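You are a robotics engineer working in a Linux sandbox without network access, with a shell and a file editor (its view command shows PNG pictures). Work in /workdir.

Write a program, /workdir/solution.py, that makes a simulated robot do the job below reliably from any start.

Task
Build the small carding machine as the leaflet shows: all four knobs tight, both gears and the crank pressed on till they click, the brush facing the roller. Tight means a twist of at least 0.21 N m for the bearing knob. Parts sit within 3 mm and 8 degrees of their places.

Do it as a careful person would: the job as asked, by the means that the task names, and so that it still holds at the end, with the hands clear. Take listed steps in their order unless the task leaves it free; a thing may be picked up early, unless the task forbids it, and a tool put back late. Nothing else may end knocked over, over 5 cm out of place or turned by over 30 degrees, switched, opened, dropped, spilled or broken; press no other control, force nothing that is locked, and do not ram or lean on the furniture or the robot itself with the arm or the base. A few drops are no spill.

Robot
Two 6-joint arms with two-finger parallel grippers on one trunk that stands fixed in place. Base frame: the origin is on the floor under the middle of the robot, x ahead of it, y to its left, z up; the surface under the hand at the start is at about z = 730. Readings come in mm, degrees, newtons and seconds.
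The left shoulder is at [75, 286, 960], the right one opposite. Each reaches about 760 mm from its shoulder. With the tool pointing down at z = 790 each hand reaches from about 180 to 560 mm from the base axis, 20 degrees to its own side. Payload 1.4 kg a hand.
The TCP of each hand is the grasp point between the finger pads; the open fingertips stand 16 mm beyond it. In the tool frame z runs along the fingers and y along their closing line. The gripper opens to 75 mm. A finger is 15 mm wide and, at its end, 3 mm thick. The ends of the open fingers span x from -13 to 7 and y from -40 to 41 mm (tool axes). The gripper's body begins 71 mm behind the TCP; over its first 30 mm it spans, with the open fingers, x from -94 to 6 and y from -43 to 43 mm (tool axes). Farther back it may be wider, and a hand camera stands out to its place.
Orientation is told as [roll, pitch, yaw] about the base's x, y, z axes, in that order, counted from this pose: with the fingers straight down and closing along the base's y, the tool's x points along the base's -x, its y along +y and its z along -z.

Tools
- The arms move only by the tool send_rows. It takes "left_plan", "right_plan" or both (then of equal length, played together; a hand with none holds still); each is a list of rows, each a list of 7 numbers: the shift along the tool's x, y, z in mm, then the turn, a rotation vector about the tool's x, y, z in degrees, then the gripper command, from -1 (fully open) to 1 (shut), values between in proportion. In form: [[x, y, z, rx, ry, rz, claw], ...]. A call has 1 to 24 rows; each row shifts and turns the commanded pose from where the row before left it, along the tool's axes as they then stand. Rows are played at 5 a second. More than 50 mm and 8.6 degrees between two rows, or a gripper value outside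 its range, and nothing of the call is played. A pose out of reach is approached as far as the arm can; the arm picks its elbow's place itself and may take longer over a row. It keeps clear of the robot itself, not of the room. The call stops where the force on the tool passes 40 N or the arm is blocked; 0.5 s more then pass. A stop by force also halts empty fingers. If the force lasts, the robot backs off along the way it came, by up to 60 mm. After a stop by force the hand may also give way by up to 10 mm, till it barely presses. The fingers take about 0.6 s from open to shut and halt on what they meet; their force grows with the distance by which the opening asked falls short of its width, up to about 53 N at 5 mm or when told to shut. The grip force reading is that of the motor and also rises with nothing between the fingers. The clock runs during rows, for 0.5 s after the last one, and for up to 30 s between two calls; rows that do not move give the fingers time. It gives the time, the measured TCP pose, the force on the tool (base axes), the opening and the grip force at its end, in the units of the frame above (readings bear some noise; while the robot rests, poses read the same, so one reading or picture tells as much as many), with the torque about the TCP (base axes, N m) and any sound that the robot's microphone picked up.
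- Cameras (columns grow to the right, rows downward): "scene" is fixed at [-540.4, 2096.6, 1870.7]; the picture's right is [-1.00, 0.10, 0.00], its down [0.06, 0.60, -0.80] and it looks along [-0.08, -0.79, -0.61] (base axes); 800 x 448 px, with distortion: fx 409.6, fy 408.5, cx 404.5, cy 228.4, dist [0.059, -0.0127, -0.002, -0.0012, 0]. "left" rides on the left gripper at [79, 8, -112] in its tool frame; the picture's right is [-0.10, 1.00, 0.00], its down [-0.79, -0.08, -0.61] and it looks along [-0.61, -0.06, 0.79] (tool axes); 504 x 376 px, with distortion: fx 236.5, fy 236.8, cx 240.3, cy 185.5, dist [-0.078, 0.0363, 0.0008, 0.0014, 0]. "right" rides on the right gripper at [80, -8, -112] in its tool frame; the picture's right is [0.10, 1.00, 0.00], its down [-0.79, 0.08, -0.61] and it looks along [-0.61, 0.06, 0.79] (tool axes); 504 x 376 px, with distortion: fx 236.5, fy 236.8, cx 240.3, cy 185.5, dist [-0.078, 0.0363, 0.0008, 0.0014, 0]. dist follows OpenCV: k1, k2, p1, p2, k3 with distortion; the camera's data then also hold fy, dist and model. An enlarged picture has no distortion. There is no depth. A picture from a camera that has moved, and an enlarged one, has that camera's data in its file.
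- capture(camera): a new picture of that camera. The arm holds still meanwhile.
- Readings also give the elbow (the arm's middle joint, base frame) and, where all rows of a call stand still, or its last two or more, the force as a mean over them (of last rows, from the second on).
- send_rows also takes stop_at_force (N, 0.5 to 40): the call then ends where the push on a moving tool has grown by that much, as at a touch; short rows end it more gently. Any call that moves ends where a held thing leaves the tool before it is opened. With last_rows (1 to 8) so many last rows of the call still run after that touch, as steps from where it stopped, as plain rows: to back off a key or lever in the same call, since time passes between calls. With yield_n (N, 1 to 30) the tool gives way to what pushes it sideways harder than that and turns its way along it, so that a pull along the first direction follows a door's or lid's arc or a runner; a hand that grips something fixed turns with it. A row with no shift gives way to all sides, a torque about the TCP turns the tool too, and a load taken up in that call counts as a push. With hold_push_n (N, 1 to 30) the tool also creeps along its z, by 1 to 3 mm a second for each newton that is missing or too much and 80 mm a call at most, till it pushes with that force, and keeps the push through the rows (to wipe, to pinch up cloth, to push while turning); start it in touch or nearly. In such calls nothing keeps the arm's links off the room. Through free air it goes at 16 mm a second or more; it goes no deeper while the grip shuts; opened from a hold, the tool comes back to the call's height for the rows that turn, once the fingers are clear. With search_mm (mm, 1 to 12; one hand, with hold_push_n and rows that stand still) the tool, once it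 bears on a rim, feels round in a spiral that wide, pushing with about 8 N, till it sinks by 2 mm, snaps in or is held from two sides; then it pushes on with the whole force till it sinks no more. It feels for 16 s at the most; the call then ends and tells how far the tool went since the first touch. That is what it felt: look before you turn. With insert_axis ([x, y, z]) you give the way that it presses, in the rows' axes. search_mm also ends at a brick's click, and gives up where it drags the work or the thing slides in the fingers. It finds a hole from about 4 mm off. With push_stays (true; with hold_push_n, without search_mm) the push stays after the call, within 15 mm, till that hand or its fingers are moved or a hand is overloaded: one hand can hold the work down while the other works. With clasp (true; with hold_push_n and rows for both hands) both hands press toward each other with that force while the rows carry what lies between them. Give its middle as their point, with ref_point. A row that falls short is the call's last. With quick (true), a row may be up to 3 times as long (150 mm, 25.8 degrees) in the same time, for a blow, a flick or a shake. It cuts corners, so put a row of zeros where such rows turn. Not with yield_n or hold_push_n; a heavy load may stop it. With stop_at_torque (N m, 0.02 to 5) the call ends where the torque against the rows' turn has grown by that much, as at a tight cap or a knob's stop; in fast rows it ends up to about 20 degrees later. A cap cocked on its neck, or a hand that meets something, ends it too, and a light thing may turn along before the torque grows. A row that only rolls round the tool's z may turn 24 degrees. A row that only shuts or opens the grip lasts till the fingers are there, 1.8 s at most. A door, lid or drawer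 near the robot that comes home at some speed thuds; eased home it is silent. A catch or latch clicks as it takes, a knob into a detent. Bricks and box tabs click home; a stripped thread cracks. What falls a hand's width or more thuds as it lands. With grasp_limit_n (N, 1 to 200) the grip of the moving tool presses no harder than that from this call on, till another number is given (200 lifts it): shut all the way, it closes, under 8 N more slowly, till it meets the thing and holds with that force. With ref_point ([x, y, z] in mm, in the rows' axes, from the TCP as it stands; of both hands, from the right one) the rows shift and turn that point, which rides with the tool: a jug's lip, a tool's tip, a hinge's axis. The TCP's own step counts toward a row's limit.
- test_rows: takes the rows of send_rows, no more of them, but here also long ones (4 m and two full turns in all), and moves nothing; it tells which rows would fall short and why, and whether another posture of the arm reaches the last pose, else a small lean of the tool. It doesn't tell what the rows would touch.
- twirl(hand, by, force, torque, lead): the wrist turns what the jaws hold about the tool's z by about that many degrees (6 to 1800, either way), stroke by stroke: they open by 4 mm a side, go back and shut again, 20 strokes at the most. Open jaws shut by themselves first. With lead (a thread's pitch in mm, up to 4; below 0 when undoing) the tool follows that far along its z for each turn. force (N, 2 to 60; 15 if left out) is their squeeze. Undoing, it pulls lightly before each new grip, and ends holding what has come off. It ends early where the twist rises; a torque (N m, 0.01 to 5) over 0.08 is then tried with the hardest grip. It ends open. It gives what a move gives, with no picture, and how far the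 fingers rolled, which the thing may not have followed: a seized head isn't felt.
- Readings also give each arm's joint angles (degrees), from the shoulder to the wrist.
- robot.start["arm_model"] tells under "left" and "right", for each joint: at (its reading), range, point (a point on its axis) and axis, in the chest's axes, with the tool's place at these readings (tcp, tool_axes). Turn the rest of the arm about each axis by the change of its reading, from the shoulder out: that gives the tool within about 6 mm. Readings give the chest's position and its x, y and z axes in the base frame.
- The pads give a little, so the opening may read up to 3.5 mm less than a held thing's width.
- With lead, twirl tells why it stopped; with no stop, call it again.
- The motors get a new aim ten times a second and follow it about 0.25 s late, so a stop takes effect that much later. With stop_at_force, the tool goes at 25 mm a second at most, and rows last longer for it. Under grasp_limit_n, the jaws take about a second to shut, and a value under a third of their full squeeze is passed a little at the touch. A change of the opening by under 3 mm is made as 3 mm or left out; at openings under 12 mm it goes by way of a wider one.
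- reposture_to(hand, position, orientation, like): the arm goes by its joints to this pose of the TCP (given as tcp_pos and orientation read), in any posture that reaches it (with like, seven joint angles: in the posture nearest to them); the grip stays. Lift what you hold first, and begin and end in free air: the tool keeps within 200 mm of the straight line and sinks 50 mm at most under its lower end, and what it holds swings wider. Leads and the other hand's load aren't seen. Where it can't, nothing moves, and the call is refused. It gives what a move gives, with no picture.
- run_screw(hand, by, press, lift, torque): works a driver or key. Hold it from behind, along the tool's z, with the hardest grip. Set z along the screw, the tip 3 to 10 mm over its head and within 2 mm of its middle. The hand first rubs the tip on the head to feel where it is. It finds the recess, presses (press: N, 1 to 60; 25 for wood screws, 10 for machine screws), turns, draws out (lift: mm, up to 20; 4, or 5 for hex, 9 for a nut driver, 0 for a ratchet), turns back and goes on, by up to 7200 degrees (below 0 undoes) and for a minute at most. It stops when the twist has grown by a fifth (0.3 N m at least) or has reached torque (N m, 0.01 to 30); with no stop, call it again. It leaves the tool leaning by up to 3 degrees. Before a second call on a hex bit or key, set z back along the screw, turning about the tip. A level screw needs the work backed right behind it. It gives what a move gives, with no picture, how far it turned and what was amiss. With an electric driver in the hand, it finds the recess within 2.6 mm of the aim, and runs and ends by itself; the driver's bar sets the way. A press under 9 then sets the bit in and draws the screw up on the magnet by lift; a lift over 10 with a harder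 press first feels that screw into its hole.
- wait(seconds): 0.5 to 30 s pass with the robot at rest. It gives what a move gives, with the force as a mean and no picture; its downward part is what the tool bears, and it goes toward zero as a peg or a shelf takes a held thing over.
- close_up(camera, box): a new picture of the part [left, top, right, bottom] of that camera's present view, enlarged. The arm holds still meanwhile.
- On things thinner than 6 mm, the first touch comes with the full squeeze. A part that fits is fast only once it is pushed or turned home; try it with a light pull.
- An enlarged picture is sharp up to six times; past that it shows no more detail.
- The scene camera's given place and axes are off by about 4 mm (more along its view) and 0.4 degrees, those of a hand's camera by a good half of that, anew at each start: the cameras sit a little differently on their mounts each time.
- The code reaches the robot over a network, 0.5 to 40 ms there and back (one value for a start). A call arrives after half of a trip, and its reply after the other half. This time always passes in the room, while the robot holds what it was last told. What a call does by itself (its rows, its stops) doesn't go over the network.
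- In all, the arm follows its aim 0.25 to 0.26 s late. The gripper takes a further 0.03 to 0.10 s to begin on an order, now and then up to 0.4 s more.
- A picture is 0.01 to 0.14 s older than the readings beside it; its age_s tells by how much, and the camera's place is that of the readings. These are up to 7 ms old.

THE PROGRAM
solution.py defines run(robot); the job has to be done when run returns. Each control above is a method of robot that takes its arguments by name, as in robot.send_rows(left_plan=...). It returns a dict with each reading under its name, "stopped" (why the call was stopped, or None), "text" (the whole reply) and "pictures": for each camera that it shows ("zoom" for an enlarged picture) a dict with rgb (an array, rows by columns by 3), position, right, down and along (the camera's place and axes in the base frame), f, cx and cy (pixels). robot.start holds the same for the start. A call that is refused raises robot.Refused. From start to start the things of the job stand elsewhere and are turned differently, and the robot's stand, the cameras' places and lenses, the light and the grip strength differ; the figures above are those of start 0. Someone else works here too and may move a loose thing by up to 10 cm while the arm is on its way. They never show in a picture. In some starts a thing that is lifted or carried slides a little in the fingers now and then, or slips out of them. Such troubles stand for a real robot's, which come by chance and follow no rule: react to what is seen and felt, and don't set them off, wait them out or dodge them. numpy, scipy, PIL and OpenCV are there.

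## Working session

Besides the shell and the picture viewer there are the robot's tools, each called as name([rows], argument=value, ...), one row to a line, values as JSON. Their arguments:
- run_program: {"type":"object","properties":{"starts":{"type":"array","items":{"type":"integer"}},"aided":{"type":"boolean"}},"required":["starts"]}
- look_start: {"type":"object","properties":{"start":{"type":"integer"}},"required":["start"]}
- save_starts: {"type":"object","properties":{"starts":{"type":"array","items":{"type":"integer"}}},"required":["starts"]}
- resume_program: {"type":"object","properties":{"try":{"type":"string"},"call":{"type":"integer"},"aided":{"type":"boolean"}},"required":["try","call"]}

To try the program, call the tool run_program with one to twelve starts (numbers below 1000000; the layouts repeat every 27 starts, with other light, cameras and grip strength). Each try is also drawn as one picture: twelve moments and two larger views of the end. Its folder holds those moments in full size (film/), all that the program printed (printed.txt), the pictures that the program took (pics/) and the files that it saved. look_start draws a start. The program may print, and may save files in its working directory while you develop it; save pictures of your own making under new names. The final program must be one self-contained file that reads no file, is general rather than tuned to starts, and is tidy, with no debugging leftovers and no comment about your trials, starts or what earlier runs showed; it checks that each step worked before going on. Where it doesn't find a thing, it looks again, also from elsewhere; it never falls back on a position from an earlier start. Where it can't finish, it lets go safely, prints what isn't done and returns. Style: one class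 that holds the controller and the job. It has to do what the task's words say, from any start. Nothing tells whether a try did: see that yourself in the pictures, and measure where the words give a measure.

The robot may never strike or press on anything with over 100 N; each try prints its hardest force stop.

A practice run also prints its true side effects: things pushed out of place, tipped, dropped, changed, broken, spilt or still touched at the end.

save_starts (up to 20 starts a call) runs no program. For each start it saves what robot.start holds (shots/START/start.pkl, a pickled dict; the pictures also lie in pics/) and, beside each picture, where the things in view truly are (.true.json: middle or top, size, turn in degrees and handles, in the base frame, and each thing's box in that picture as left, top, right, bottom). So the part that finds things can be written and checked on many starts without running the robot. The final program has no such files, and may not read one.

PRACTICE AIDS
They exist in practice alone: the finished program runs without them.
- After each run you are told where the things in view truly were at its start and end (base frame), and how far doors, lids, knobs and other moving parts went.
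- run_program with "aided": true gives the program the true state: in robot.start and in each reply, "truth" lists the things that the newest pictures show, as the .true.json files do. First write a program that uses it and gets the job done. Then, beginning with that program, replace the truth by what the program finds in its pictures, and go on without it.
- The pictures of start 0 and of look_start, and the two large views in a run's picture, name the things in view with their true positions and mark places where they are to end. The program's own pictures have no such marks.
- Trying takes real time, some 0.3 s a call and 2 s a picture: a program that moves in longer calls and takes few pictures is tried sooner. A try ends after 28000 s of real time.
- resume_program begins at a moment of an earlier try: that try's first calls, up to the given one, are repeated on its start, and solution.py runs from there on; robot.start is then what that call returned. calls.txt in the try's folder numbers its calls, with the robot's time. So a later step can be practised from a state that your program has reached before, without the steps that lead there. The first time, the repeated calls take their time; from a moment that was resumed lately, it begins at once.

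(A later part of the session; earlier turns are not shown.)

run_program(starts=[56,62,73,69,71,75,58,61,63,64,68,74])

```text
start 56: the program ran to its end; ended at 2617 s after 1703 calls; force stops 0; side effects: none; picture: runs/058_start56/film.png
truly, at the start (base frame, mm): feed chute middle [499.0, 89.0, 749.0], turned 73.0 degrees; bearing block middle [545.0, 328.0, 747.0], turned 0.0 degrees; bearing cap middle [633.0, -417.0, 746.0], turned 1.0 degrees; brass washer middle [410.0, -120.0, 749.0], turned -90.0 degrees; brass washer middle [410.0, -170.0, 749.0], turned -90.0 degrees; bearing block middle [458.0, 424.0, 739.0], turned -3.0 degrees; bearing cap middle [476.0, -495.0, 739.0], turned -4.0 degrees; brass washer middle [410.0, -220.0, 749.0], turned -90.0 degrees; brass washer middle [410.0, -270.0, 749.0], turned -90.0 degrees; large carding roller middle [617.0, 228.0, 798.0], turned -90.0 degrees; small carding roller middle [624.0, -292.0, 768.0], turned -90.0 degrees; packer brush middle [441.0, -130.0, 768.0], turned -137.0 degrees; batt pick middle [485.0, -25.0, 793.0], turned -90.0 degrees; bearing knob middle [419.0, 225.0, 755.0], turned 32.0 degrees; bearing knob middle [367.0, 150.0, 746.0], turned -74.0 degrees; bearing knob middle [386.0, 38.0, 755.0], turned 87.0 degrees
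truly, at the end (base frame, mm): feed chute middle [600.0, 88.0, 797.0], turned -86.0 degrees; bearing block middle [648.0, -31.0, 813.0], turned -87.0 degrees; bearing cap middle [567.0, -36.0, 828.0], turned 94.0 degrees; brass washer middle [574.0, -145.0, 837.0], turned -92.0 degrees; brass washer middle [655.0, -139.0, 837.0], turned -55.0 degrees; bearing block middle [567.0, -36.0, 813.0], turned -86.0 degrees; bearing cap middle [648.0, -31.0, 828.0], turned 93.0 degrees; brass washer middle [645.0, 60.0, 837.0], turned -129.0 degrees; brass washer middle [561.0, 71.0, 837.0], turned -102.0 degrees; large carding roller middle [598.0, -75.0, 821.0], turned -87.0 degrees; small carding roller middle [600.0, 7.0, 821.0], turned 93.0 degrees; packer brush middle [615.0, -152.0, 813.0], turned -86.0 degrees; batt pick middle [639.0, 140.0, 815.0], turned -56.0 degrees; bearing knob middle [575.0, -145.0, 855.0], turned -23.0 degrees; bearing knob middle [561.0, 71.0, 855.0], turned -154.0 degrees; bearing knob middle [655.0, -140.0, 855.0], turned 59.0 degrees
The carding machine is built.

start 62: the program ran to its end; ended at 2331 s after 1534 calls; force stops 0; side effects: none; picture: runs/058_start62/film.png
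truly, at the start (base frame, mm): feed chute middle [485.0, 75.0, 749.0], turned -90.0 degrees; bearing block middle [545.0, 328.0, 747.0], turned 0.0 degrees; bearing cap middle [545.0, -388.0, 746.0], turned 0.0 degrees; brass washer middle [410.0, -120.0, 749.0], turned -90.0 degrees; brass washer middle [410.0, -170.0, 749.0], turned -90.0 degrees; bearing block middle [625.0, 401.0, 747.0], turned -160.0 degrees; bearing cap middle [545.0, -436.0, 746.0], turned 0.0 degrees; brass washer middle [410.0, -220.0, 749.0], turned -90.0 degrees; brass washer middle [410.0, -270.0, 749.0], turned -90.0 degrees; large carding roller middle [617.0, 227.0, 798.0], turned -90.0 degrees; small carding roller middle [624.0, -293.0, 768.0], turned -90.0 degrees; packer brush middle [543.0, -115.0, 758.0], turned 14.0 degrees; batt pick middle [485.0, -25.0, 793.0], turned -90.0 degrees; bearing knob middle [513.0, 273.0, 755.0], turned 83.0 degrees; bearing knob middle [428.0, 244.0, 755.0], turned -142.0 degrees; bearing knob middle [379.0, 171.0, 755.0], turned 145.0 degrees
truly, at the end (base frame, mm): feed chute middle [602.0, 89.0, 797.0], turned -87.0 degrees; bearing block middle [649.0, -30.0, 813.0], turned -87.0 degrees; bearing cap middle [649.0, -30.0, 828.0], turned 93.0 degrees; brass washer middle [563.0, 72.0, 837.0], turned -128.0 degrees; brass washer middle [642.0, 78.0, 837.0], turned -81.0 degrees; bearing block middle [569.0, -35.0, 813.0], turned 93.0 degrees; bearing cap middle [568.0, -34.0, 828.0], turned 93.0 degrees; brass washer middle [655.0, -138.0, 837.0], turned -5.0 degrees; brass washer middle [575.0, -142.0, 837.0], turned 72.0 degrees; large carding roller middle [599.0, -73.0, 821.0], turned -87.0 degrees; small carding roller middle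 [600.0, 8.0, 821.0], turned 93.0 degrees; packer brush middle [616.0, -151.0, 813.0], turned -87.0 degrees; batt pick middle [641.0, 141.0, 815.0], turned -57.0 degrees; bearing knob middle [575.0, -143.0, 855.0], turned 41.0 degrees; bearing knob middle [563.0, 73.0, 855.0], turned -168.0 degrees; bearing knob middle [655.0, -138.0, 855.0], turned 86.0 degrees
The carding machine is built.

start 73: the program ran to its end; ended at 2353 s after 1566 calls; force stops 0; side effects: none; picture: runs/058_start73/film.png
truly, at the start (base frame, mm): feed chute middle [435.0, 275.0, 749.0], turned -90.0 degrees; bearing block middle [495.0, 528.0, 747.0], turned 0.0 degrees; bearing cap middle [495.0, -188.0, 746.0], turned 0.0 degrees; brass washer middle [360.0, 80.0, 749.0], turned -90.0 degrees; brass washer middle [360.0, 30.0, 749.0], turned -90.0 degrees; bearing block middle [586.0, 571.0, 747.0], turned 2.0 degrees; bearing cap middle [577.0, -250.0, 746.0], turned 170.0 degrees; brass washer middle [360.0, -20.0, 749.0], turned -90.0 degrees; brass washer middle [360.0, -70.0, 749.0], turned -90.0 degrees; large carding roller middle [567.0, 427.0, 798.0], turned -90.0 degrees; small carding roller middle [574.0, -93.0, 768.0], turned -90.0 degrees; packer brush middle [436.0, 102.0, 756.0], turned 86.0 degrees; batt pick middle [435.0, 175.0, 793.0], turned -90.0 degrees; bearing knob middle [383.0, 458.0, 755.0], turned -79.0 degrees; bearing knob middle [475.0, 180.0, 755.0], turned -10.0 degrees; bearing knob middle [474.0, -26.0, 755.0], turned 45.0 degrees
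truly, at the end (base frame, mm): feed chute middle [553.0, 293.0, 797.0], turned 91.0 degrees; bearing block middle [515.0, 170.0, 813.0], turned -89.0 degrees; bearing cap middle [595.0, 171.0, 828.0], turned -89.0 degrees; brass washer middle [514.0, 278.0, 837.0], turned -88.0 degrees; brass washer middle [596.0, 63.0, 837.0], turned -52.0 degrees; bearing block middle [595.0, 171.0, 813.0], turned -89.0 degrees; bearing cap middle [515.0, 170.0, 828.0], turned -89.0 degrees; brass washer middle [517.0, 62.0, 837.0], turned 168.0 degrees; brass washer middle [594.0, 279.0, 837.0], turned -70.0 degrees; large carding roller middle [543.0, 130.0, 821.0], turned -89.0 degrees; small carding roller middle [548.0, 211.0, 821.0], turned 91.0 degrees; packer brush middle [556.0, 52.0, 813.0], turned -89.0 degrees; batt pick middle [595.0, 343.0, 815.0], turned -74.0 degrees; bearing knob middle [596.0, 63.0, 855.0], turned -120.0 degrees; bearing knob middle [594.0, 279.0, 855.0], turned -142.0 degrees; bearing knob middle [514.0, 278.0, 855.0], turned 32.0 degrees
The carding machine is built.

start 69: the program ran to its end; ended at 1998 s after 1345 calls; force stops 0; side effects: none; picture: runs/058_start69/film.png
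truly, at the start (base frame, mm): feed chute middle [385.0, 75.0, 749.0], turned -90.0 degrees; bearing block middle [445.0, 328.0, 747.0], turned 0.0 degrees; bearing cap middle [445.0, -388.0, 746.0], turned 0.0 degrees; brass washer middle [310.0, -120.0, 749.0], turned -90.0 degrees; brass washer middle [310.0, -170.0, 749.0], turned -90.0 degrees; bearing block middle [445.0, 376.0, 747.0], turned 0.0 degrees; bearing cap middle [480.0, -490.0, 739.0], turned 2.0 degrees; brass washer middle [310.0, -220.0, 749.0], turned -90.0 degrees; brass washer middle [310.0, -270.0, 749.0], turned -90.0 degrees; large carding roller middle [517.0, 228.0, 798.0], turned -90.0 degrees; small carding roller middle [524.0, -292.0, 768.0], turned -90.0 degrees; packer brush middle [337.0, -40.0, 756.0], turned 178.0 degrees; batt pick middle [385.0, -25.0, 793.0], turned -90.0 degrees; bearing knob middle [304.0, 150.0, 755.0], turned -156.0 degrees; bearing knob middle [276.0, 243.0, 755.0], turned -127.0 degrees; bearing knob middle [445.0, -169.0, 755.0], turned 157.0 degrees
truly, at the end (base frame, mm): feed chute middle [505.0, 80.0, 797.0], turned -83.0 degrees; bearing block middle [479.0, -47.0, 813.0], turned -84.0 degrees; bearing cap middle [479.0, -47.0, 828.0], turned 96.0 degrees; brass washer middle [547.0, 70.0, 837.0], turned -96.0 degrees; brass washer middle [467.0, 60.0, 837.0], turned -95.0 degrees; bearing block middle [559.0, -38.0, 813.0], turned -84.0 degrees; bearing cap middle [559.0, -38.0, 828.0], turned 96.0 degrees; brass washer middle [571.0, -144.0, 837.0], turned -103.0 degrees; brass washer middle [492.0, -153.0, 837.0], turned 157.0 degrees; large carding roller middle [511.0, -84.0, 821.0], turned -84.0 degrees; small carding roller middle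 [509.0, -3.0, 821.0], turned -84.0 degrees; packer brush middle [532.0, -160.0, 813.0], turned -84.0 degrees; batt pick middle [541.0, 134.0, 815.0], turned -68.0 degrees; bearing knob middle [546.0, 70.0, 855.0], turned -111.0 degrees; bearing knob middle [467.0, 61.0, 855.0], turned -87.0 degrees; bearing knob middle [571.0, -145.0, 855.0], turned 127.0 degrees
The carding machine is built.

start 71: the program ran to its end; ended at 2032 s after 1330 calls; force stops 0; side effects: none; picture: runs/058_start71/film.png
truly, at the start (base frame, mm): feed chute middle [414.0, 220.0, 749.0], turned -52.0 degrees; bearing block middle [534.0, 583.0, 739.0], turned 176.0 degrees; bearing cap middle [494.0, -334.0, 739.0], turned 0.0 degrees; brass washer middle [310.0, 30.0, 749.0], turned -90.0 degrees; brass washer middle [310.0, -20.0, 749.0], turned -90.0 degrees; bearing block middle [445.0, 526.0, 747.0], turned 0.0 degrees; bearing cap middle [439.0, -210.0, 746.0], turned -5.0 degrees; brass washer middle [310.0, -70.0, 749.0], turned -90.0 degrees; brass washer middle [310.0, -120.0, 749.0], turned -90.0 degrees; large carding roller middle [517.0, 378.0, 798.0], turned -90.0 degrees; small carding roller middle [524.0, -142.0, 768.0], turned -90.0 degrees; packer brush middle [421.0, -43.0, 756.0], turned -53.0 degrees; batt pick middle [385.0, 125.0, 793.0], turned -90.0 degrees; bearing knob middle [306.0, 180.0, 755.0], turned 42.0 degrees; bearing knob middle [449.0, 107.0, 755.0], turned -148.0 degrees; bearing knob middle [373.0, 67.0, 755.0], turned 88.0 degrees
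truly, at the end (base frame, mm): feed chute middle [507.0, 229.0, 797.0], turned -84.0 degrees; bearing block middle [480.0, 103.0, 813.0], turned 96.0 degrees; bearing cap middle [480.0, 104.0, 828.0], turned 96.0 degrees; brass washer middle [469.0, 210.0, 837.0], turned 109.0 degrees; brass washer middle [549.0, 219.0, 837.0], turned -64.0 degrees; bearing block middle [560.0, 112.0, 813.0], turned -84.0 degrees; bearing cap middle [560.0, 112.0, 828.0], turned 96.0 degrees; brass washer middle [492.0, -5.0, 837.0], turned -87.0 degrees; brass washer middle [571.0, 4.0, 837.0], turned -97.0 degrees; large carding roller middle [512.0, 67.0, 821.0], turned -84.0 degrees; small carding roller middle [510.0, 147.0, 821.0], turned 96.0 degrees; packer brush middle [532.0, -10.0, 813.0], turned -84.0 degrees; batt pick middle [543.0, 283.0, 815.0], turned -99.0 degrees; bearing knob middle [571.0, 4.0, 855.0], turned 70.0 degrees; bearing knob middle [491.0, -4.0, 855.0], turned 104.0 degrees; bearing knob middle [548.0, 219.0, 855.0], turned 162.0 degrees
feed chute: the chute is not where it was
The carding machine is built.

start 75: the program ran to its end; ended at 2246 s after 1473 calls; force stops 0; side effects: none; picture: runs/058_start75/film.png
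truly, at the start (base frame, mm): feed chute middle [401.0, 259.0, 749.0], turned -1.0 degrees; bearing block middle [445.0, 478.0, 747.0], turned 0.0 degrees; bearing cap middle [445.0, -238.0, 746.0], turned 0.0 degrees; brass washer middle [310.0, 30.0, 749.0], turned -90.0 degrees; brass washer middle [310.0, -20.0, 749.0], turned -90.0 degrees; bearing block middle [477.0, 519.0, 747.0], turned -178.0 degrees; bearing cap middle [445.0, -286.0, 746.0], turned 0.0 degrees; brass washer middle [310.0, -70.0, 749.0], turned -90.0 degrees; brass washer middle [310.0, -120.0, 749.0], turned -90.0 degrees; large carding roller middle [517.0, 377.0, 798.0], turned -90.0 degrees; small carding roller middle [524.0, -143.0, 768.0], turned -90.0 degrees; packer brush middle [378.0, 23.0, 777.0], turned -18.0 degrees; batt pick middle [385.0, 125.0, 793.0], turned -90.0 degrees; bearing knob middle [293.0, 387.0, 755.0], turned -11.0 degrees; bearing knob middle [434.0, -70.0, 755.0], turned -58.0 degrees; bearing knob middle [263.0, -43.0, 746.0], turned 178.0 degrees
truly, at the end (base frame, mm): feed chute middle [507.0, 229.0, 797.0], turned -84.0 degrees; bearing block middle [559.0, 111.0, 813.0], turned -84.0 degrees; bearing cap middle [560.0, 111.0, 828.0], turned 96.0 degrees; brass washer middle [571.0, 4.0, 837.0], turned -42.0 degrees; brass washer middle [469.0, 209.0, 837.0], turned 136.0 degrees; bearing block middle [480.0, 102.0, 813.0], turned 96.0 degrees; bearing cap middle [480.0, 102.0, 828.0], turned 96.0 degrees; brass washer middle [549.0, 218.0, 837.0], turned -84.0 degrees; brass washer middle [492.0, -5.0, 837.0], turned -96.0 degrees; large carding roller middle [512.0, 65.0, 821.0], turned -84.0 degrees; small carding roller middle [509.0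, 146.0, 821.0], turned 96.0 degrees; packer brush middle [532.0, -11.0, 813.0], turned -84.0 degrees; batt pick middle [543.0, 282.0, 815.0], turned -54.0 degrees; bearing knob middle [469.0, 210.0, 855.0], turned -86.0 degrees; bearing knob middle [571.0, 4.0, 855.0], turned -74.0 degrees; bearing knob middle [548.0, 219.0, 855.0], turned -138.0 degrees
The carding machine is built.

start 58: the program ran to its end; ended at 1982 s after 1329 calls; force stops 0; side effects: none; picture: runs/058_start58/film.png
truly, at the start (base frame, mm): feed chute middle [355.0, 60.0, 749.0], turned 16.0 degrees; bearing block middle [310.0, 319.0, 747.0], turned -2.0 degrees; bearing cap middle [395.0, -388.0, 746.0], turned 0.0 degrees; brass washer middle [260.0, -120.0, 749.0], turned -90.0 degrees; brass washer middle [260.0, -170.0, 749.0], turned -90.0 degrees; bearing block middle [330.0, 387.0, 747.0], turned -178.0 degrees; bearing cap middle [426.0, -481.0, 745.0], turned 22.0 degrees; brass washer middle [260.0, -220.0, 749.0], turned -90.0 degrees; brass washer middle [260.0, -270.0, 749.0], turned -90.0 degrees; large carding roller middle [467.0, 228.0, 798.0], turned -90.0 degrees; small carding roller middle [474.0, -292.0, 768.0], turned -90.0 degrees; packer brush middle [387.0, -256.0, 766.0], turned -118.0 degrees; batt pick middle [335.0, -25.0, 793.0], turned -90.0 degrees; bearing knob middle [215.0, 193.0, 746.0], turned -34.0 degrees; bearing knob middle [399.0, -14.0, 755.0], turned -101.0 degrees; bearing knob middle [250.0, 2.0, 755.0], turned 28.0 degrees
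truly, at the end (base frame, mm): feed chute middle [486.0, 78.0, 797.0], turned -90.0 degrees; bearing block middle [445.0, -44.0, 813.0], turned 90.0 degrees; bearing cap middle [446.0, -44.0, 828.0], turned 90.0 degrees; brass washer middle [526.0, 63.0, 837.0], turned -91.0 degrees; brass washer middle [446.0, 63.0, 837.0], turned -104.0 degrees; bearing block middle [526.0, -45.0, 813.0], turned 90.0 degrees; bearing cap middle [526.0, -44.0, 828.0], turned 90.0 degrees; brass washer middle [446.0, -152.0, 837.0], turned 151.0 degrees; brass washer middle [526.0, -152.0, 837.0], turned -89.0 degrees; large carding roller middle [473.0, -84.0, 821.0], turned -91.0 degrees; small carding roller middle [480.0, -4.0, 821.0], turned -90.0 degrees; packer brush middle [485.0, -163.0, 813.0], turned -90.0 degrees; batt pick middle [528.0, 128.0, 815.0], turned -60.0 degrees; bearing knob middle [445.0, -153.0, 855.0], turned 179.0 degrees; bearing knob middle [446.0, 63.0, 855.0], turned -148.0 degrees; bearing knob middle [526.0, 63.0, 855.0], turned 68.0 degrees
feed chute: the chute is not where it was
The carding machine is built.

start 61: the program ran to its end; ended at 1896 s after 1274 calls; force stops 0; side effects: none; picture: runs/058_start61/film.png
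truly, at the start (base frame, mm): feed chute middle [263.0, 272.0, 749.0], turned -86.0 degrees; bearing block middle [395.0, 378.0, 747.0], turned 0.0 degrees; bearing cap middle [342.0, -312.0, 746.0], turned 171.0 degrees; brass washer middle [260.0, -70.0, 749.0], turned -90.0 degrees; brass washer middle [260.0, -120.0, 749.0], turned -90.0 degrees; bearing block middle [383.0, 471.0, 744.0], turned 175.0 degrees; bearing cap middle [395.0, -386.0, 746.0], turned 0.0 degrees; brass washer middle [260.0, -170.0, 749.0], turned -90.0 degrees; brass washer middle [260.0, -220.0, 749.0], turned -90.0 degrees; large carding roller middle [467.0, 277.0, 798.0], turned -90.0 degrees; small carding roller middle [474.0, -243.0, 768.0], turned -90.0 degrees; packer brush middle [399.0, -26.0, 758.0], turned 174.0 degrees; batt pick middle [335.0, 25.0, 793.0], turned -90.0 degrees; bearing knob middle [388.0, 121.0, 755.0], turned 13.0 degrees; bearing knob middle [380.0, -129.0, 755.0], turned -19.0 degrees; bearing knob middle [322.0, -73.0, 755.0], turned -32.0 degrees
truly, at the end (base frame, mm): feed chute middle [485.0, 128.0, 797.0], turned -90.0 degrees; bearing block middle [445.0, 4.0, 813.0], turned -90.0 degrees; bearing cap middle [526.0, 5.0, 828.0], turned 90.0 degrees; brass washer middle [526.0, 112.0, 837.0], turned -91.0 degrees; brass washer middle [446.0, 113.0, 837.0], turned -50.0 degrees; bearing block middle [526.0, 4.0, 813.0], turned 90.0 degrees; bearing cap middle [445.0, 5.0, 828.0], turned 90.0 degrees; brass washer middle [525.0, -102.0, 837.0], turned -112.0 degrees; brass washer middle [446.0, -103.0, 837.0], turned 167.0 degrees; large carding roller middle [473.0, -36.0, 821.0], turned -90.0 degrees; small carding roller middle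 [480.0, 45.0, 821.0], turned -90.0 degrees; packer brush middle [485.0, -113.0, 813.0], turned -89.0 degrees; batt pick middle [527.0, 177.0, 815.0], turned -60.0 degrees; bearing knob middle [525.0, 113.0, 855.0], turned -30.0 degrees; bearing knob middle [525.0, -103.0, 855.0], turned -8.0 degrees; bearing knob middle [445.0, 113.0, 855.0], turned -21.0 degrees
The carding machine is built.

start 63: the program ran to its end; ended at 1877 s after 1234 calls; force stops 0; side effects: none; picture: runs/058_start63/film.png
truly, at the start (base frame, mm): feed chute middle [335.0, 125.0, 749.0], turned -90.0 degrees; bearing block middle [395.0, 378.0, 747.0], turned 0.0 degrees; bearing cap middle [395.0, -338.0, 746.0], turned 0.0 degrees; brass washer middle [260.0, -70.0, 749.0], turned -90.0 degrees; brass washer middle [260.0, -120.0, 749.0], turned -90.0 degrees; bearing block middle [394.0, 467.0, 746.0], turned 22.0 degrees; bearing cap middle [459.0, -379.0, 746.0], turned -175.0 degrees; brass washer middle [260.0, -170.0, 749.0], turned -90.0 degrees; brass washer middle [260.0, -220.0, 749.0], turned -90.0 degrees; large carding roller middle [467.0, 278.0, 798.0], turned -90.0 degrees; small carding roller middle [474.0, -242.0, 768.0], turned -90.0 degrees; packer brush middle [367.0, -139.0, 756.0], turned 16.0 degrees; batt pick middle [335.0, 25.0, 793.0], turned -90.0 degrees; bearing knob middle [242.0, 234.0, 755.0], turned -116.0 degrees; bearing knob middle [233.0, 182.0, 755.0], turned 117.0 degrees; bearing knob middle [370.0, -25.0, 755.0], turned -81.0 degrees
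truly, at the end (base frame, mm): feed chute middle [485.0, 127.0, 797.0], turned -90.0 degrees; bearing block middle [445.0, 4.0, 813.0], turned -90.0 degrees; bearing cap middle [525.0, 5.0, 828.0], turned 90.0 degrees; brass washer middle [526.0, 114.0, 837.0], turned -89.0 degrees; brass washer middle [445.0, 114.0, 837.0], turned -119.0 degrees; bearing block middle [526.0, 5.0, 813.0], turned -90.0 degrees; bearing cap middle [445.0, 4.0, 828.0], turned -90.0 degrees; brass washer middle [526.0, -103.0, 837.0], turned -123.0 degrees; brass washer middle [446.0, -102.0, 837.0], turned 150.0 degrees; large carding roller middle [472.0, -36.0, 821.0], turned -90.0 degrees; small carding roller middle [479.0, 45.0, 821.0], turned -90.0 degrees; packer brush middle [485.0, -113.0, 813.0], turned -90.0 degrees; batt pick middle [527.0, 177.0, 815.0], turned -60.0 degrees; bearing knob middle [445.0, -103.0, 855.0], turned 158.0 degrees; bearing knob middle [525.0, -103.0, 855.0], turned 17.0 degrees; bearing knob middle [445.0, 113.0, 855.0], turned -112.0 degrees
The carding machine is built.

start 64: the program ran to its end; ended at 1888 s after 1260 calls; force stops 0; side effects: none; picture: runs/058_start64/film.png
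truly, at the start (base frame, mm): feed chute middle [294.0, 83.0, 749.0], turned -137.0 degrees; bearing block middle [395.0, 328.0, 747.0], turned 0.0 degrees; bearing cap middle [395.0, -388.0, 746.0], turned 0.0 degrees; brass washer middle [260.0, -120.0, 749.0], turned -90.0 degrees; brass washer middle [260.0, -170.0, 749.0], turned -90.0 degrees; bearing block middle [463.0, 397.0, 747.0], turned -167.0 degrees; bearing cap middle [401.0, -478.0, 745.0], turned -166.0 degrees; brass washer middle [260.0, -220.0, 749.0], turned -90.0 degrees; brass washer middle [260.0, -270.0, 749.0], turned -90.0 degrees; large carding roller middle [467.0, 227.0, 798.0], turned -90.0 degrees; small carding roller middle [474.0, -293.0, 768.0], turned -90.0 degrees; packer brush middle [390.0, -102.0, 758.0], turned -2.0 degrees; batt pick middle [335.0, -25.0, 793.0], turned -90.0 degrees; bearing knob middle [215.0, 200.0, 746.0], turned 84.0 degrees; bearing knob middle [265.0, 191.0, 755.0], turned 81.0 degrees; bearing knob middle [400.0, -154.0, 755.0], turned 178.0 degrees
truly, at the end (base frame, mm): feed chute middle [486.0, 78.0, 797.0], turned -90.0 degrees; bearing block middle [445.0, -45.0, 813.0], turned -90.0 degrees; bearing cap middle [446.0, -45.0, 828.0], turned 90.0 degrees; brass washer middle [526.0, 62.0, 837.0], turned -120.0 degrees; brass washer middle [446.0, 63.0, 837.0], turned -90.0 degrees; bearing block middle [526.0, -46.0, 813.0], turned 90.0 degrees; bearing cap middle [526.0, -46.0, 828.0], turned -90.0 degrees; brass washer middle [525.0, -153.0, 837.0], turned -111.0 degrees; brass washer middle [446.0, -153.0, 837.0], turned 171.0 degrees; large carding roller middle [473.0, -86.0, 821.0], turned -91.0 degrees; small carding roller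 middle [480.0, -5.0, 821.0], turned -90.0 degrees; packer brush middle [485.0, -163.0, 813.0], turned -90.0 degrees; batt pick middle [528.0, 127.0, 815.0], turned -60.0 degrees; bearing knob middle [446.0, 63.0, 855.0], turned -176.0 degrees; bearing knob middle [526.0, 63.0, 855.0], turned 119.0 degrees; bearing knob middle [445.0, -153.0, 855.0], turned 130.0 degrees
The carding machine is built.

start 68: the program ran to its end; ended at 2022 s after 1352 calls; force stops 0; side effects: none; picture: runs/058_start68/film.png
truly, at the start (base frame, mm): feed chute middle [352.0, 242.0, 749.0], turned 149.0 degrees; bearing block middle [445.0, 478.0, 747.0], turned 0.0 degrees; bearing cap middle [554.0, -221.0, 746.0], turned -3.0 degrees; brass washer middle [310.0, 30.0, 749.0], turned -90.0 degrees; brass washer middle [310.0, -20.0, 749.0], turned -90.0 degrees; bearing block middle [499.0, 570.0, 746.0], turned 158.0 degrees; bearing cap middle [371.0, -292.0, 746.0], turned -3.0 degrees; brass washer middle [310.0, -70.0, 749.0], turned -90.0 degrees; brass washer middle [310.0, -120.0, 749.0], turned -90.0 degrees; large carding roller middle [517.0, 378.0, 798.0], turned -90.0 degrees; small carding roller middle [524.0, -142.0, 768.0], turned -90.0 degrees; packer brush middle [437.0, -17.0, 766.0], turned 88.0 degrees; batt pick middle [385.0, 125.0, 793.0], turned -90.0 degrees; bearing knob middle [305.0, 424.0, 755.0], turned 24.0 degrees; bearing knob middle [362.0, 66.0, 755.0], turned 104.0 degrees; bearing knob middle [453.0, 36.0, 755.0], turned 5.0 degrees
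truly, at the end (base frame, mm): feed chute middle [507.0, 228.0, 797.0], turned 96.0 degrees; bearing block middle [480.0, 102.0, 813.0], turned -84.0 degrees; bearing cap middle [560.0, 111.0, 828.0], turned 96.0 degrees; brass washer middle [469.0, 210.0, 837.0], turned 110.0 degrees; brass washer middle [549.0, 219.0, 837.0], turned -84.0 degrees; bearing block middle [560.0, 111.0, 813.0], turned 96.0 degrees; bearing cap middle [480.0, 102.0, 828.0], turned 96.0 degrees; brass washer middle [571.0, 4.0, 837.0], turned -104.0 degrees; brass washer middle [492.0, -4.0, 837.0], turned -83.0 degrees; large carding roller middle [512.0, 65.0, 821.0], turned -84.0 degrees; small carding roller middle [510.0, 146.0, 821.0], turned 96.0 degrees; packer brush middle [533.0, -11.0, 813.0], turned -84.0 degrees; batt pick middle [543.0, 283.0, 815.0], turned -54.0 degrees; bearing knob middle [469.0, 210.0, 855.0], turned -85.0 degrees; bearing knob middle [548.0, 219.0, 855.0], turned 84.0 degrees; bearing knob middle [571.0, 4.0, 855.0], turned -37.0 degrees
The carding machine is built.

start 74: the program ran to its end; ended at 1325 s after 899 calls; force stops 0; side effects: none; picture: runs/058_start74/film.png
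truly, at the start (base frame, mm): feed chute middle [485.0, 125.0, 749.0], turned -90.0 degrees; bearing block middle [545.0, 378.0, 747.0], turned 0.0 degrees; bearing cap middle [545.0, -338.0, 746.0], turned 0.0 degrees; brass washer middle [410.0, -70.0, 749.0], turned -90.0 degrees; brass washer middle [410.0, -120.0, 749.0], turned -90.0 degrees; bearing block middle [614.0, 458.0, 747.0], turned 13.0 degrees; bearing cap middle [622.0, -439.0, 739.0], turned 180.0 degrees; brass washer middle [410.0, -170.0, 749.0], turned -90.0 degrees; brass washer middle [410.0, -220.0, 749.0], turned -90.0 degrees; large carding roller middle [617.0, 278.0, 798.0], turned -90.0 degrees; small carding roller middle [624.0, -242.0, 768.0], turned -90.0 degrees; packer brush middle [526.0, -132.0, 766.0], turned -84.0 degrees; batt pick middle [485.0, 25.0, 793.0], turned -90.0 degrees; bearing knob middle [366.0, 168.0, 746.0], turned 103.0 degrees; bearing knob middle [547.0, 80.0, 755.0], turned 72.0 degrees; bearing knob middle [412.0, 249.0, 755.0], turned 38.0 degrees
truly, at the end (base frame, mm): feed chute middle [487.0, 182.0, 797.0], turned -62.0 degrees; bearing block middle [509.0, 55.0, 813.0], turned -61.0 degrees; bearing cap middle [615.0, 105.0, 820.0], turned 99.0 degrees; brass washer middle [395.0, -42.0, 749.0], turned -88.0 degrees; brass washer middle [396.0, -92.0, 749.0], turned -88.0 degrees; bearing block middle [579.0, 93.0, 813.0], turned -62.0 degrees; bearing cap middle [447.0, 572.0, 742.0], turned 116.0 degrees; brass washer middle [398.0, -142.0, 749.0], turned -88.0 degrees; brass washer middle [399.0, -192.0, 749.0], turned -88.0 degrees; large carding roller middle [552.0, 32.0, 821.0], turned -62.0 degrees; small carding roller middle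 [520.0, 106.0, 821.0], turned 118.0 degrees; packer brush middle [513.0, -101.0, 766.0], turned -82.0 degrees; batt pick middle [467.0, 55.0, 793.0], turned -71.0 degrees; bearing knob middle [347.0, 174.0, 746.0], turned 115.0 degrees; bearing knob middle [397.0, 136.0, 755.0], turned 106.0 degrees; bearing knob middle [389.0, 277.0, 755.0], turned 39.0 degrees
large roller: the left hand is held back
large roller: the left hand is held back
large roller: the left hand is held back
far cap: the far cap does not sit right
far cap: the left hand is held back
far cap: there is no free spot for the cap
far cap: the right hand is held back
far cap: the right hand is held back
far cap: the cap does not go in
Stopped: the far cap could not be fitted.
Not done: far cap, near cap, far left washer, near left washer, far right washer, near right washer, far left knob, far right knob, near left knob, near right knob, large gear, small gear, crank, pick, brush
```

```bash
cd /workdir; cp dev/job.py dev/job_058.py; ls runs/058_start56 | head -50; grep -c . runs/058_start*/log.txt; grep TROUBLE runs/058_start*/log.txt | cut -c1-220; grep -h "RESYNC" runs/058_start*/log.txt | wc -l; grep -h "both" runs/058_start56/log.txt | cut -c1-220
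```

```text
calls.txt
cp_brush.pkl
cp_crank.pkl
cp_far_block.pkl
cp_far_cap.pkl
cp_far_left_knob.pkl
cp_far_left_washer.pkl
cp_far_right_knob.pkl
cp_far_right_washer.pkl
cp_feed_chute.pkl
cp_large_gear.pkl
cp_large_roller.pkl
cp_last.pkl
cp_near_block.pkl
cp_near_cap.pkl
cp_near_left_knob.pkl
cp_near_left_washer.pkl
cp_near_right_knob.pkl
cp_near_right_washer.pkl
cp_pick.pkl
cp_small_gear.pkl
cp_small_roller.pkl
film
film.png
log.txt
o
pics
plays.pkl
printed.txt
solution.py
runs/058_start56/log.txt:1207
runs/058_start58/log.txt:940
runs/058_start61/log.txt:895
runs/058_start62/log.txt:1089
runs/058_start63/log.txt:868
runs/058_start64/log.txt:901
runs/058_start68/log.txt:971
runs/058_start69/log.txt:937
runs/058_start71/log.txt:945
runs/058_start73/log.txt:1082
runs/058_start74/log.txt:729
runs/058_start75/log.txt:1006
runs/058_start58/log.txt:  29    70   TROUBLE the chute is not where it was
runs/058_start71/log.txt:  28    70    TROUBLE the chute is not where it was
runs/058_start74/log.txt: 239   342   TROUBLE the left hand is held back
runs/058_start74/log.txt: 254   373   TROUBLE the left hand is held back
runs/058_start74/log.txt: 270   404   TROUBLE the left hand is held back
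runs/058_start74/log.txt: 504   697   TROUBLE the left hand is held back
runs/058_start74/log.txt: 511   710   TROUBLE there is no free spot for the cap
runs/058_start74/log.txt: 678   993   TROUBLE the right hand is held back
runs/058_start74/log.txt: 702  1042   TROUBLE the right hand is held back
runs/058_start74/log.txt: 876  1270   TROUBLE the cap does not go in
runs/058_start74/log.txt: 876  1270  TROUBLE the far cap could not be fitted
5
1383  2206   both None left step [30.8 5.5] z[0.2 -0.6 -0.8] right step [18.1 3.8] z[0.9 -0.2 -0.5] []
1441  2278   both None right step [25.9 4.4] z[0.2 0.3 -0.9] left step [18.1 3.2] z[1.0 0.0 -0.2] []
1545  2415   both None right step [26.0 4.4] z[0.2 0.3 -0.9] left step [17.7 3.2] z[1.0 0.0 -0.2] []
```

View /workdir/runs/058_start56/film.png

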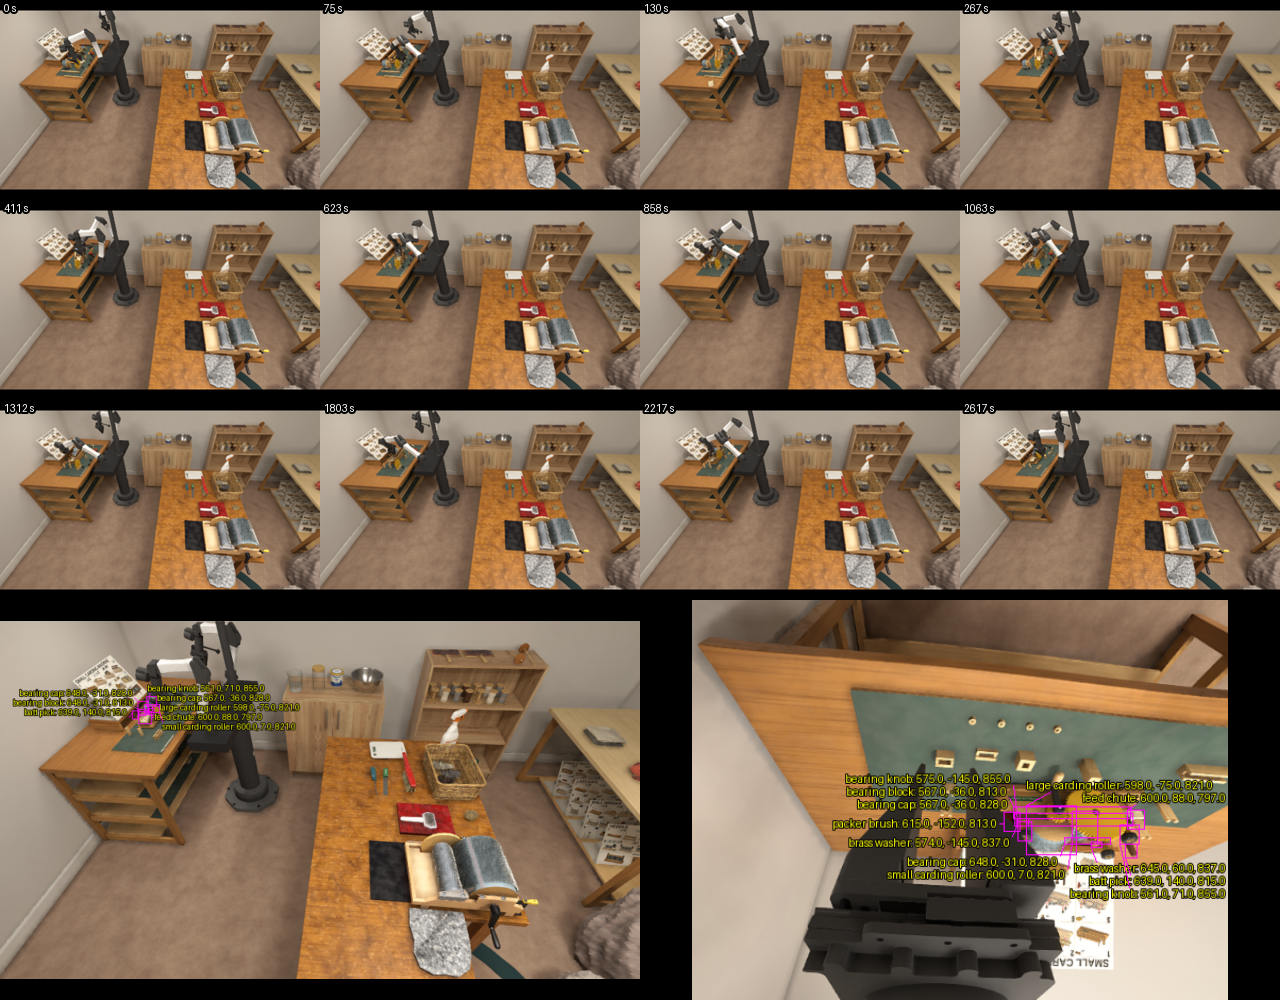

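```bash
cd /workdir; cat dev/src/c_kit2.py; grep -n "pick" -A6 dev/src/c_kit.py | head -50; grep -n "CHECKPOINT" runs/058_start56/log.txt
```

```text
# ---------------------------------------------------------------- grips and seats

SPARE = 10  # by so much the fingers stand wider than the part before and after a grip
BACK_OFF = 32  # from so far behind the grip the hand comes in
HOVER = 12  # so far short of the first touch a part is lined up with its seat
KNOB_OPENING = 42  # the fingers swing back round a knob at this width
PITCH = 1.0
TWIST = 0.35  # N m at which a knob is left; it is tight from 0.21 on
FEEL = 2.5  # N with which a part feels for its seat
STRADDLE = 12  # the fingers' width when they press a part along an axle
HOLD_DOWN = 25  # N with which one hand holds the frame down while the other presses
PUSHES = (27, 33)  # N with which a part is pressed on, till it clicks
DRAG = 6  # N with which a hand starts to draw one end of the frame
HANDOVER = 8  # what passing a part from hand to hand costs when grips are compared
TOO_COSTLY = 60  # from this cost on, a part is rather laid down nearer first
LEANS = np.array([0, -8, 8, -16, 16, -24, 24])  # a distant part is taken askew, and rights itself between the fingers


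def pinch(spot, axis, width, depths, cost=0.0, both_ways=False):
    """Grips that close along a coordinate axis on a spot, from all round; depth is the spot's z in the tool."""
    square = np.roll(np.eye(3), axis - 1, 0)
    return [(pose(spot, square @ spin(1, pitch) @ spin(2, roll)) @ pose(-depth * Z), width, cost + 0.3 * (depth - depths[0]))
            for pitch in range(0, 360, 10) for roll in (0, 180)[:1 + both_ways] for depth in depths]


def askew(tools, lean):
    """Tool poses leaned toward one finger, about the middle of the pads."""
    return tools @ pose(8 * Z, spin(0, lean)) @ pose(-8 * Z)


def make_grips(kind, turns, *pinches):
    """All grips on a part. Those that differ only by one of the part's own symmetries form a family."""
    model = MODELS[kind]
    tool, width, cost = map(np.array, zip(*itertools.chain(*pinches)))
    centres = carry(tool, hand_centres(width + 5))
    gap = distance(model, centres.reshape(-1, 3)).reshape(len(tool), -1) - HAND_SPHERES[:, 3]
    fits, count = np.flatnonzero(gap.min(1) > 1), len(turns)
    return SimpleNamespace(tool=(turns[:, None] @ tool[fits]).reshape(-1, 4, 4), width=np.tile(width[fits], count),
                           cost=np.tile(cost[fits], count), turns=turns)


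def symmetries(axis, step, flip=None):
    """Turns about an axis, and also upside down about the point flip."""
    turns = pose(R=spin(axis, np.arange(0, 360, step)))
    if flip is None:
        return turns
    return np.concatenate([turns, turns @ pose(flip, spin((axis + 1) % 3, 180)) @ inverse(pose(flip))])


def bar_grips(kind, height):
    places = [(0, 0, 18), (25, 0, 18), (55, 0, 18), (80, 0, 18), (0, 2, height), (65, 2, height), (88, 2, height)]
    return make_grips(kind, symmetries(2, 180), *[pinch((0, y, 0), axis, width, (11.5, 15), (y / 45) ** 2, True)
                                                  for y, axis, width in places])


GRIPS = {
    'block': bar_grips('block', 16),
    'cap': bar_grips('cap', 14),
    'chute': make_grips('chute', symmetries(2, 180), *[pinch((0, y, 13), 0, 52, (10,), y / 40, True) for y in (0, 22, 44)],
                        *[pinch((24, y, 15), 0, 4, (12,), 3, True) for y in (-25, 0, 25)]),
    'small roller': make_grips('small roller', symmetries(0, 20), pinch((0, 0, 0), 1, 48.5, (4, 8), 2),
                               *[pinch((0, 0, r), 0, 60, (8,), 0, True) for r in (13.5, 16)]),
    'large roller': make_grips('large roller', symmetries(0, 20), *[pinch((0, 0, r), 0, 54, (8,), 0, True) for r in (24, 36)]),
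    'washer': make_grips('washer', symmetries(2, 20, 2 * Z), pinch((0, 0, 2), 1, 21.8, (11, 13, 15))),
    'knob': make_grips('knob', symmetries(2, 15), pinch((0, 0, 27), 1, 28, (8, 12)), pinch((0, 0, 9), 1, 14.6, (10,), 4),
                       pinch((0, 0, 16.5), 2, 33, (10,), 5)[:1], pinch((0, 0, 16.5), 2, 33, (14,), 6)[:1]),
    'large gear': make_grips('large gear', symmetries(0, 20, 0 * Z), pinch((0, 0, 36), 0, 10, (8,)), pinch((0, 0, 48), 0, 10, (8,), 1)),
    'small gear': make_grips('small gear', symmetries(0, 20, 0 * Z), pinch((0, 0, 0), 1, 43, (10, 13)), pinch((0, 0, 15), 0, 10, (10,))),
    'crank': make_grips('crank', symmetries(0, 360), pinch((0, 0, 0), 1, 23, (11, 13), 0, True), pinch((-1, 0, 32), 1, 13.4, (10,), 0, True),
                        pinch((-1, 0, 32), 0, 7.5, (8,), 1, True), *[pinch((x, 0, 55.5), axis, 16.4, (10,), 2, True) for x in (-20, -30) for axis in (1, 2)]),
    'pick': make_grips('pick', symmetries(2, 15), pinch((0, 0, 36), 1, 14.2, (6, 11)), pinch((0, 0, 16), 1, 14.2, (6, 11), 1)),
    'brush': make_grips('brush', symmetries(2, 360), *[pinch((0, 0, z), 0, 48, (8, 12), 0, True) for z in (14, 38)],
                        *[pinch((x, 0, 42), 1, 15.7, (10,), 2, True) for x in (-14, 0, 14)],
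                        *[pinch((0, 0, -14), axis, 10.6, (10,), 9, True) for axis in (0, 1)]),
}


# The frame is drawn along the board by its near studs.
NEAR_STUDS = np.array([[-40, 108, 0], [-40, -108, 0.0]])
STUD_GRIPS = np.array([turn @ tool for turn in symmetries(2, 20) for z in (88, 108) for tool, _, _ in pinch((0, 0, z), 1, 6, (12,))])


def seat(name, kind, place, entry, spots, way=Z, turn=np.eye(3), rest=0, axle=None, hover=HOVER):
    """A part's place on the frame. Its spots meet the frame when it is still entry short of there, along way."""
    return SimpleNamespace(name=name, kind=kind, home=pose(place, turn), entry=entry, way=way, rest=rest, axle=axle,
                           hover=hover, spots=np.array(spots, float), part=None)


def leaflet():
    """The seats in the order in which they are filled."""
    rails = {'far': 40, 'near': -40}
    studs = {f'{rail} {end}': (x, y) for end, y in (('left', 108), ('right', -108)) for rail, x in rails.items()}
    return [
        seat('feed chute', 'chute', (0, 122.5, 48), 9, [(0, -27.5, 0), (0, 27.5, 0)]),
        *[seat(f'{rail} block', 'block', (x, 0, 74), 47, [(0, -108, -8), (0, 108, -8)]) for rail, x in rails.items()],
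        seat('large roller', 'large roller', (0, -40.5, 82), 6, [(-40, 0, -5), (40, 0, -5)], hover=54),
        seat('small roller', 'small roller', (0, 40.5, 82), 6, [(-40, 0, -5), (40, 0, -5)], hover=26),
        *[seat(f'{rail} cap', 'cap', (x, 0, 89), 31, [(0, -108, -7), (0, 108, -7)]) for rail, x in rails.items()],
        *[seat(f'{stud} washer', 'washer', (*at, 96), 17, [(0, 0, 0)]) for stud, at in studs.items()],
        *[seat(f'{stud} knob', 'knob', (*at, 100), 13, [(0, 0, 0)], rest=6) for stud, at in sorted(studs.items())],
        seat('large gear', 'large gear', (-59, 40.5, 82), 10.5, [(5, 0, 0)], -X, rest=3.5, axle=4),
        seat('small gear', 'small gear', (-59, -40.5, 82), 24, [(5, 0, 0)], -X, rest=13, axle=3),
        seat('crank', 'crank', (-71, -40.5, 82), 13, [(6, 0, 0)], -X, spin(0, 180), rest=3.5, axle=3),
        seat('pick', 'pick', (42, 172, 74), 50, [(0, 0, -50)]),
        seat('brush', 'brush', (0, -130, 62), 26, [(0, 0, -26)]),
    ]
97:def pick_shapes():
98:    """The batt pick from the lower end of its handle."""
99-    return [rod('brown', 2, (0, 0), 7.1, (0, 54), fillet=4, sharp=0.6), rod('steel', 2, (0, 0), 1.5, (-50, 0))]
100-
101-
102-def brush_shapes():
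103-    """The brush from the root of its peg, with the bristles toward +y."""
104-    return [box('red', (-5.3, 5.3), (-5.3, 5.3), (-26, 0)), box('red', (-24, 24), (-8, 7.7), (0, 50), fillet=1.5),
--
121:    'pick': make_model(pick_shapes()),
122-    'brush': make_model(brush_shapes()),
123-}
124-
125-TRUNK = make_model([rod('black', 2, (0, 0), 75, (0, 1800)), box('black', (-300, 173), (-440, 440), (794, 862)),
126-                    rod('black', 2, (60, 300), 64, (862, 1020)), rod('black', 2, (60, -300), 64, (862, 1020))])
127-
--
141:           ('small gear', (-55, -200.5, 20.5)), ('crank', (-41, -280, 11.5)), ('pick', (-55, 5, 52))]
142-LOOSE = ['chute', 'brush'] + 2 * ['block'] + 2 * ['cap'] + 4 * ['knob']
143-HOLDERS += [('washer', (-130, y, 8)) for y in (-90, -140, -190, -240)]
144-
145-
27:  20    26  CHECKPOINT feed chute
94: 104   174  CHECKPOINT far block
130: 154   234  CHECKPOINT near block
186: 231   327  CHECKPOINT large roller
221: 285   383  CHECKPOINT small roller
264: 352   461  CHECKPOINT far cap
311: 419   540  CHECKPOINT near cap
355: 478   610  CHECKPOINT far left washer
486: 654   877  CHECKPOINT near left washer
547: 730   990  CHECKPOINT far right washer
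594: 800  1081  CHECKPOINT near right washer
650: 870  1182  CHECKPOINT far left knob
729: 974  1424  CHECKPOINT far right knob
814:1101  1681  CHECKPOINT near left knob
889:1202  1902  CHECKPOINT near right knob
962:1319  2123  CHECKPOINT large gear
1000:1385  2208  CHECKPOINT small gear
1037:1443  2280  CHECKPOINT crank
1099:1547  2417  CHECKPOINT pick
1126:1590  2461  CHECKPOINT brush
1207:1703  2617 CHECKPOINT last
```

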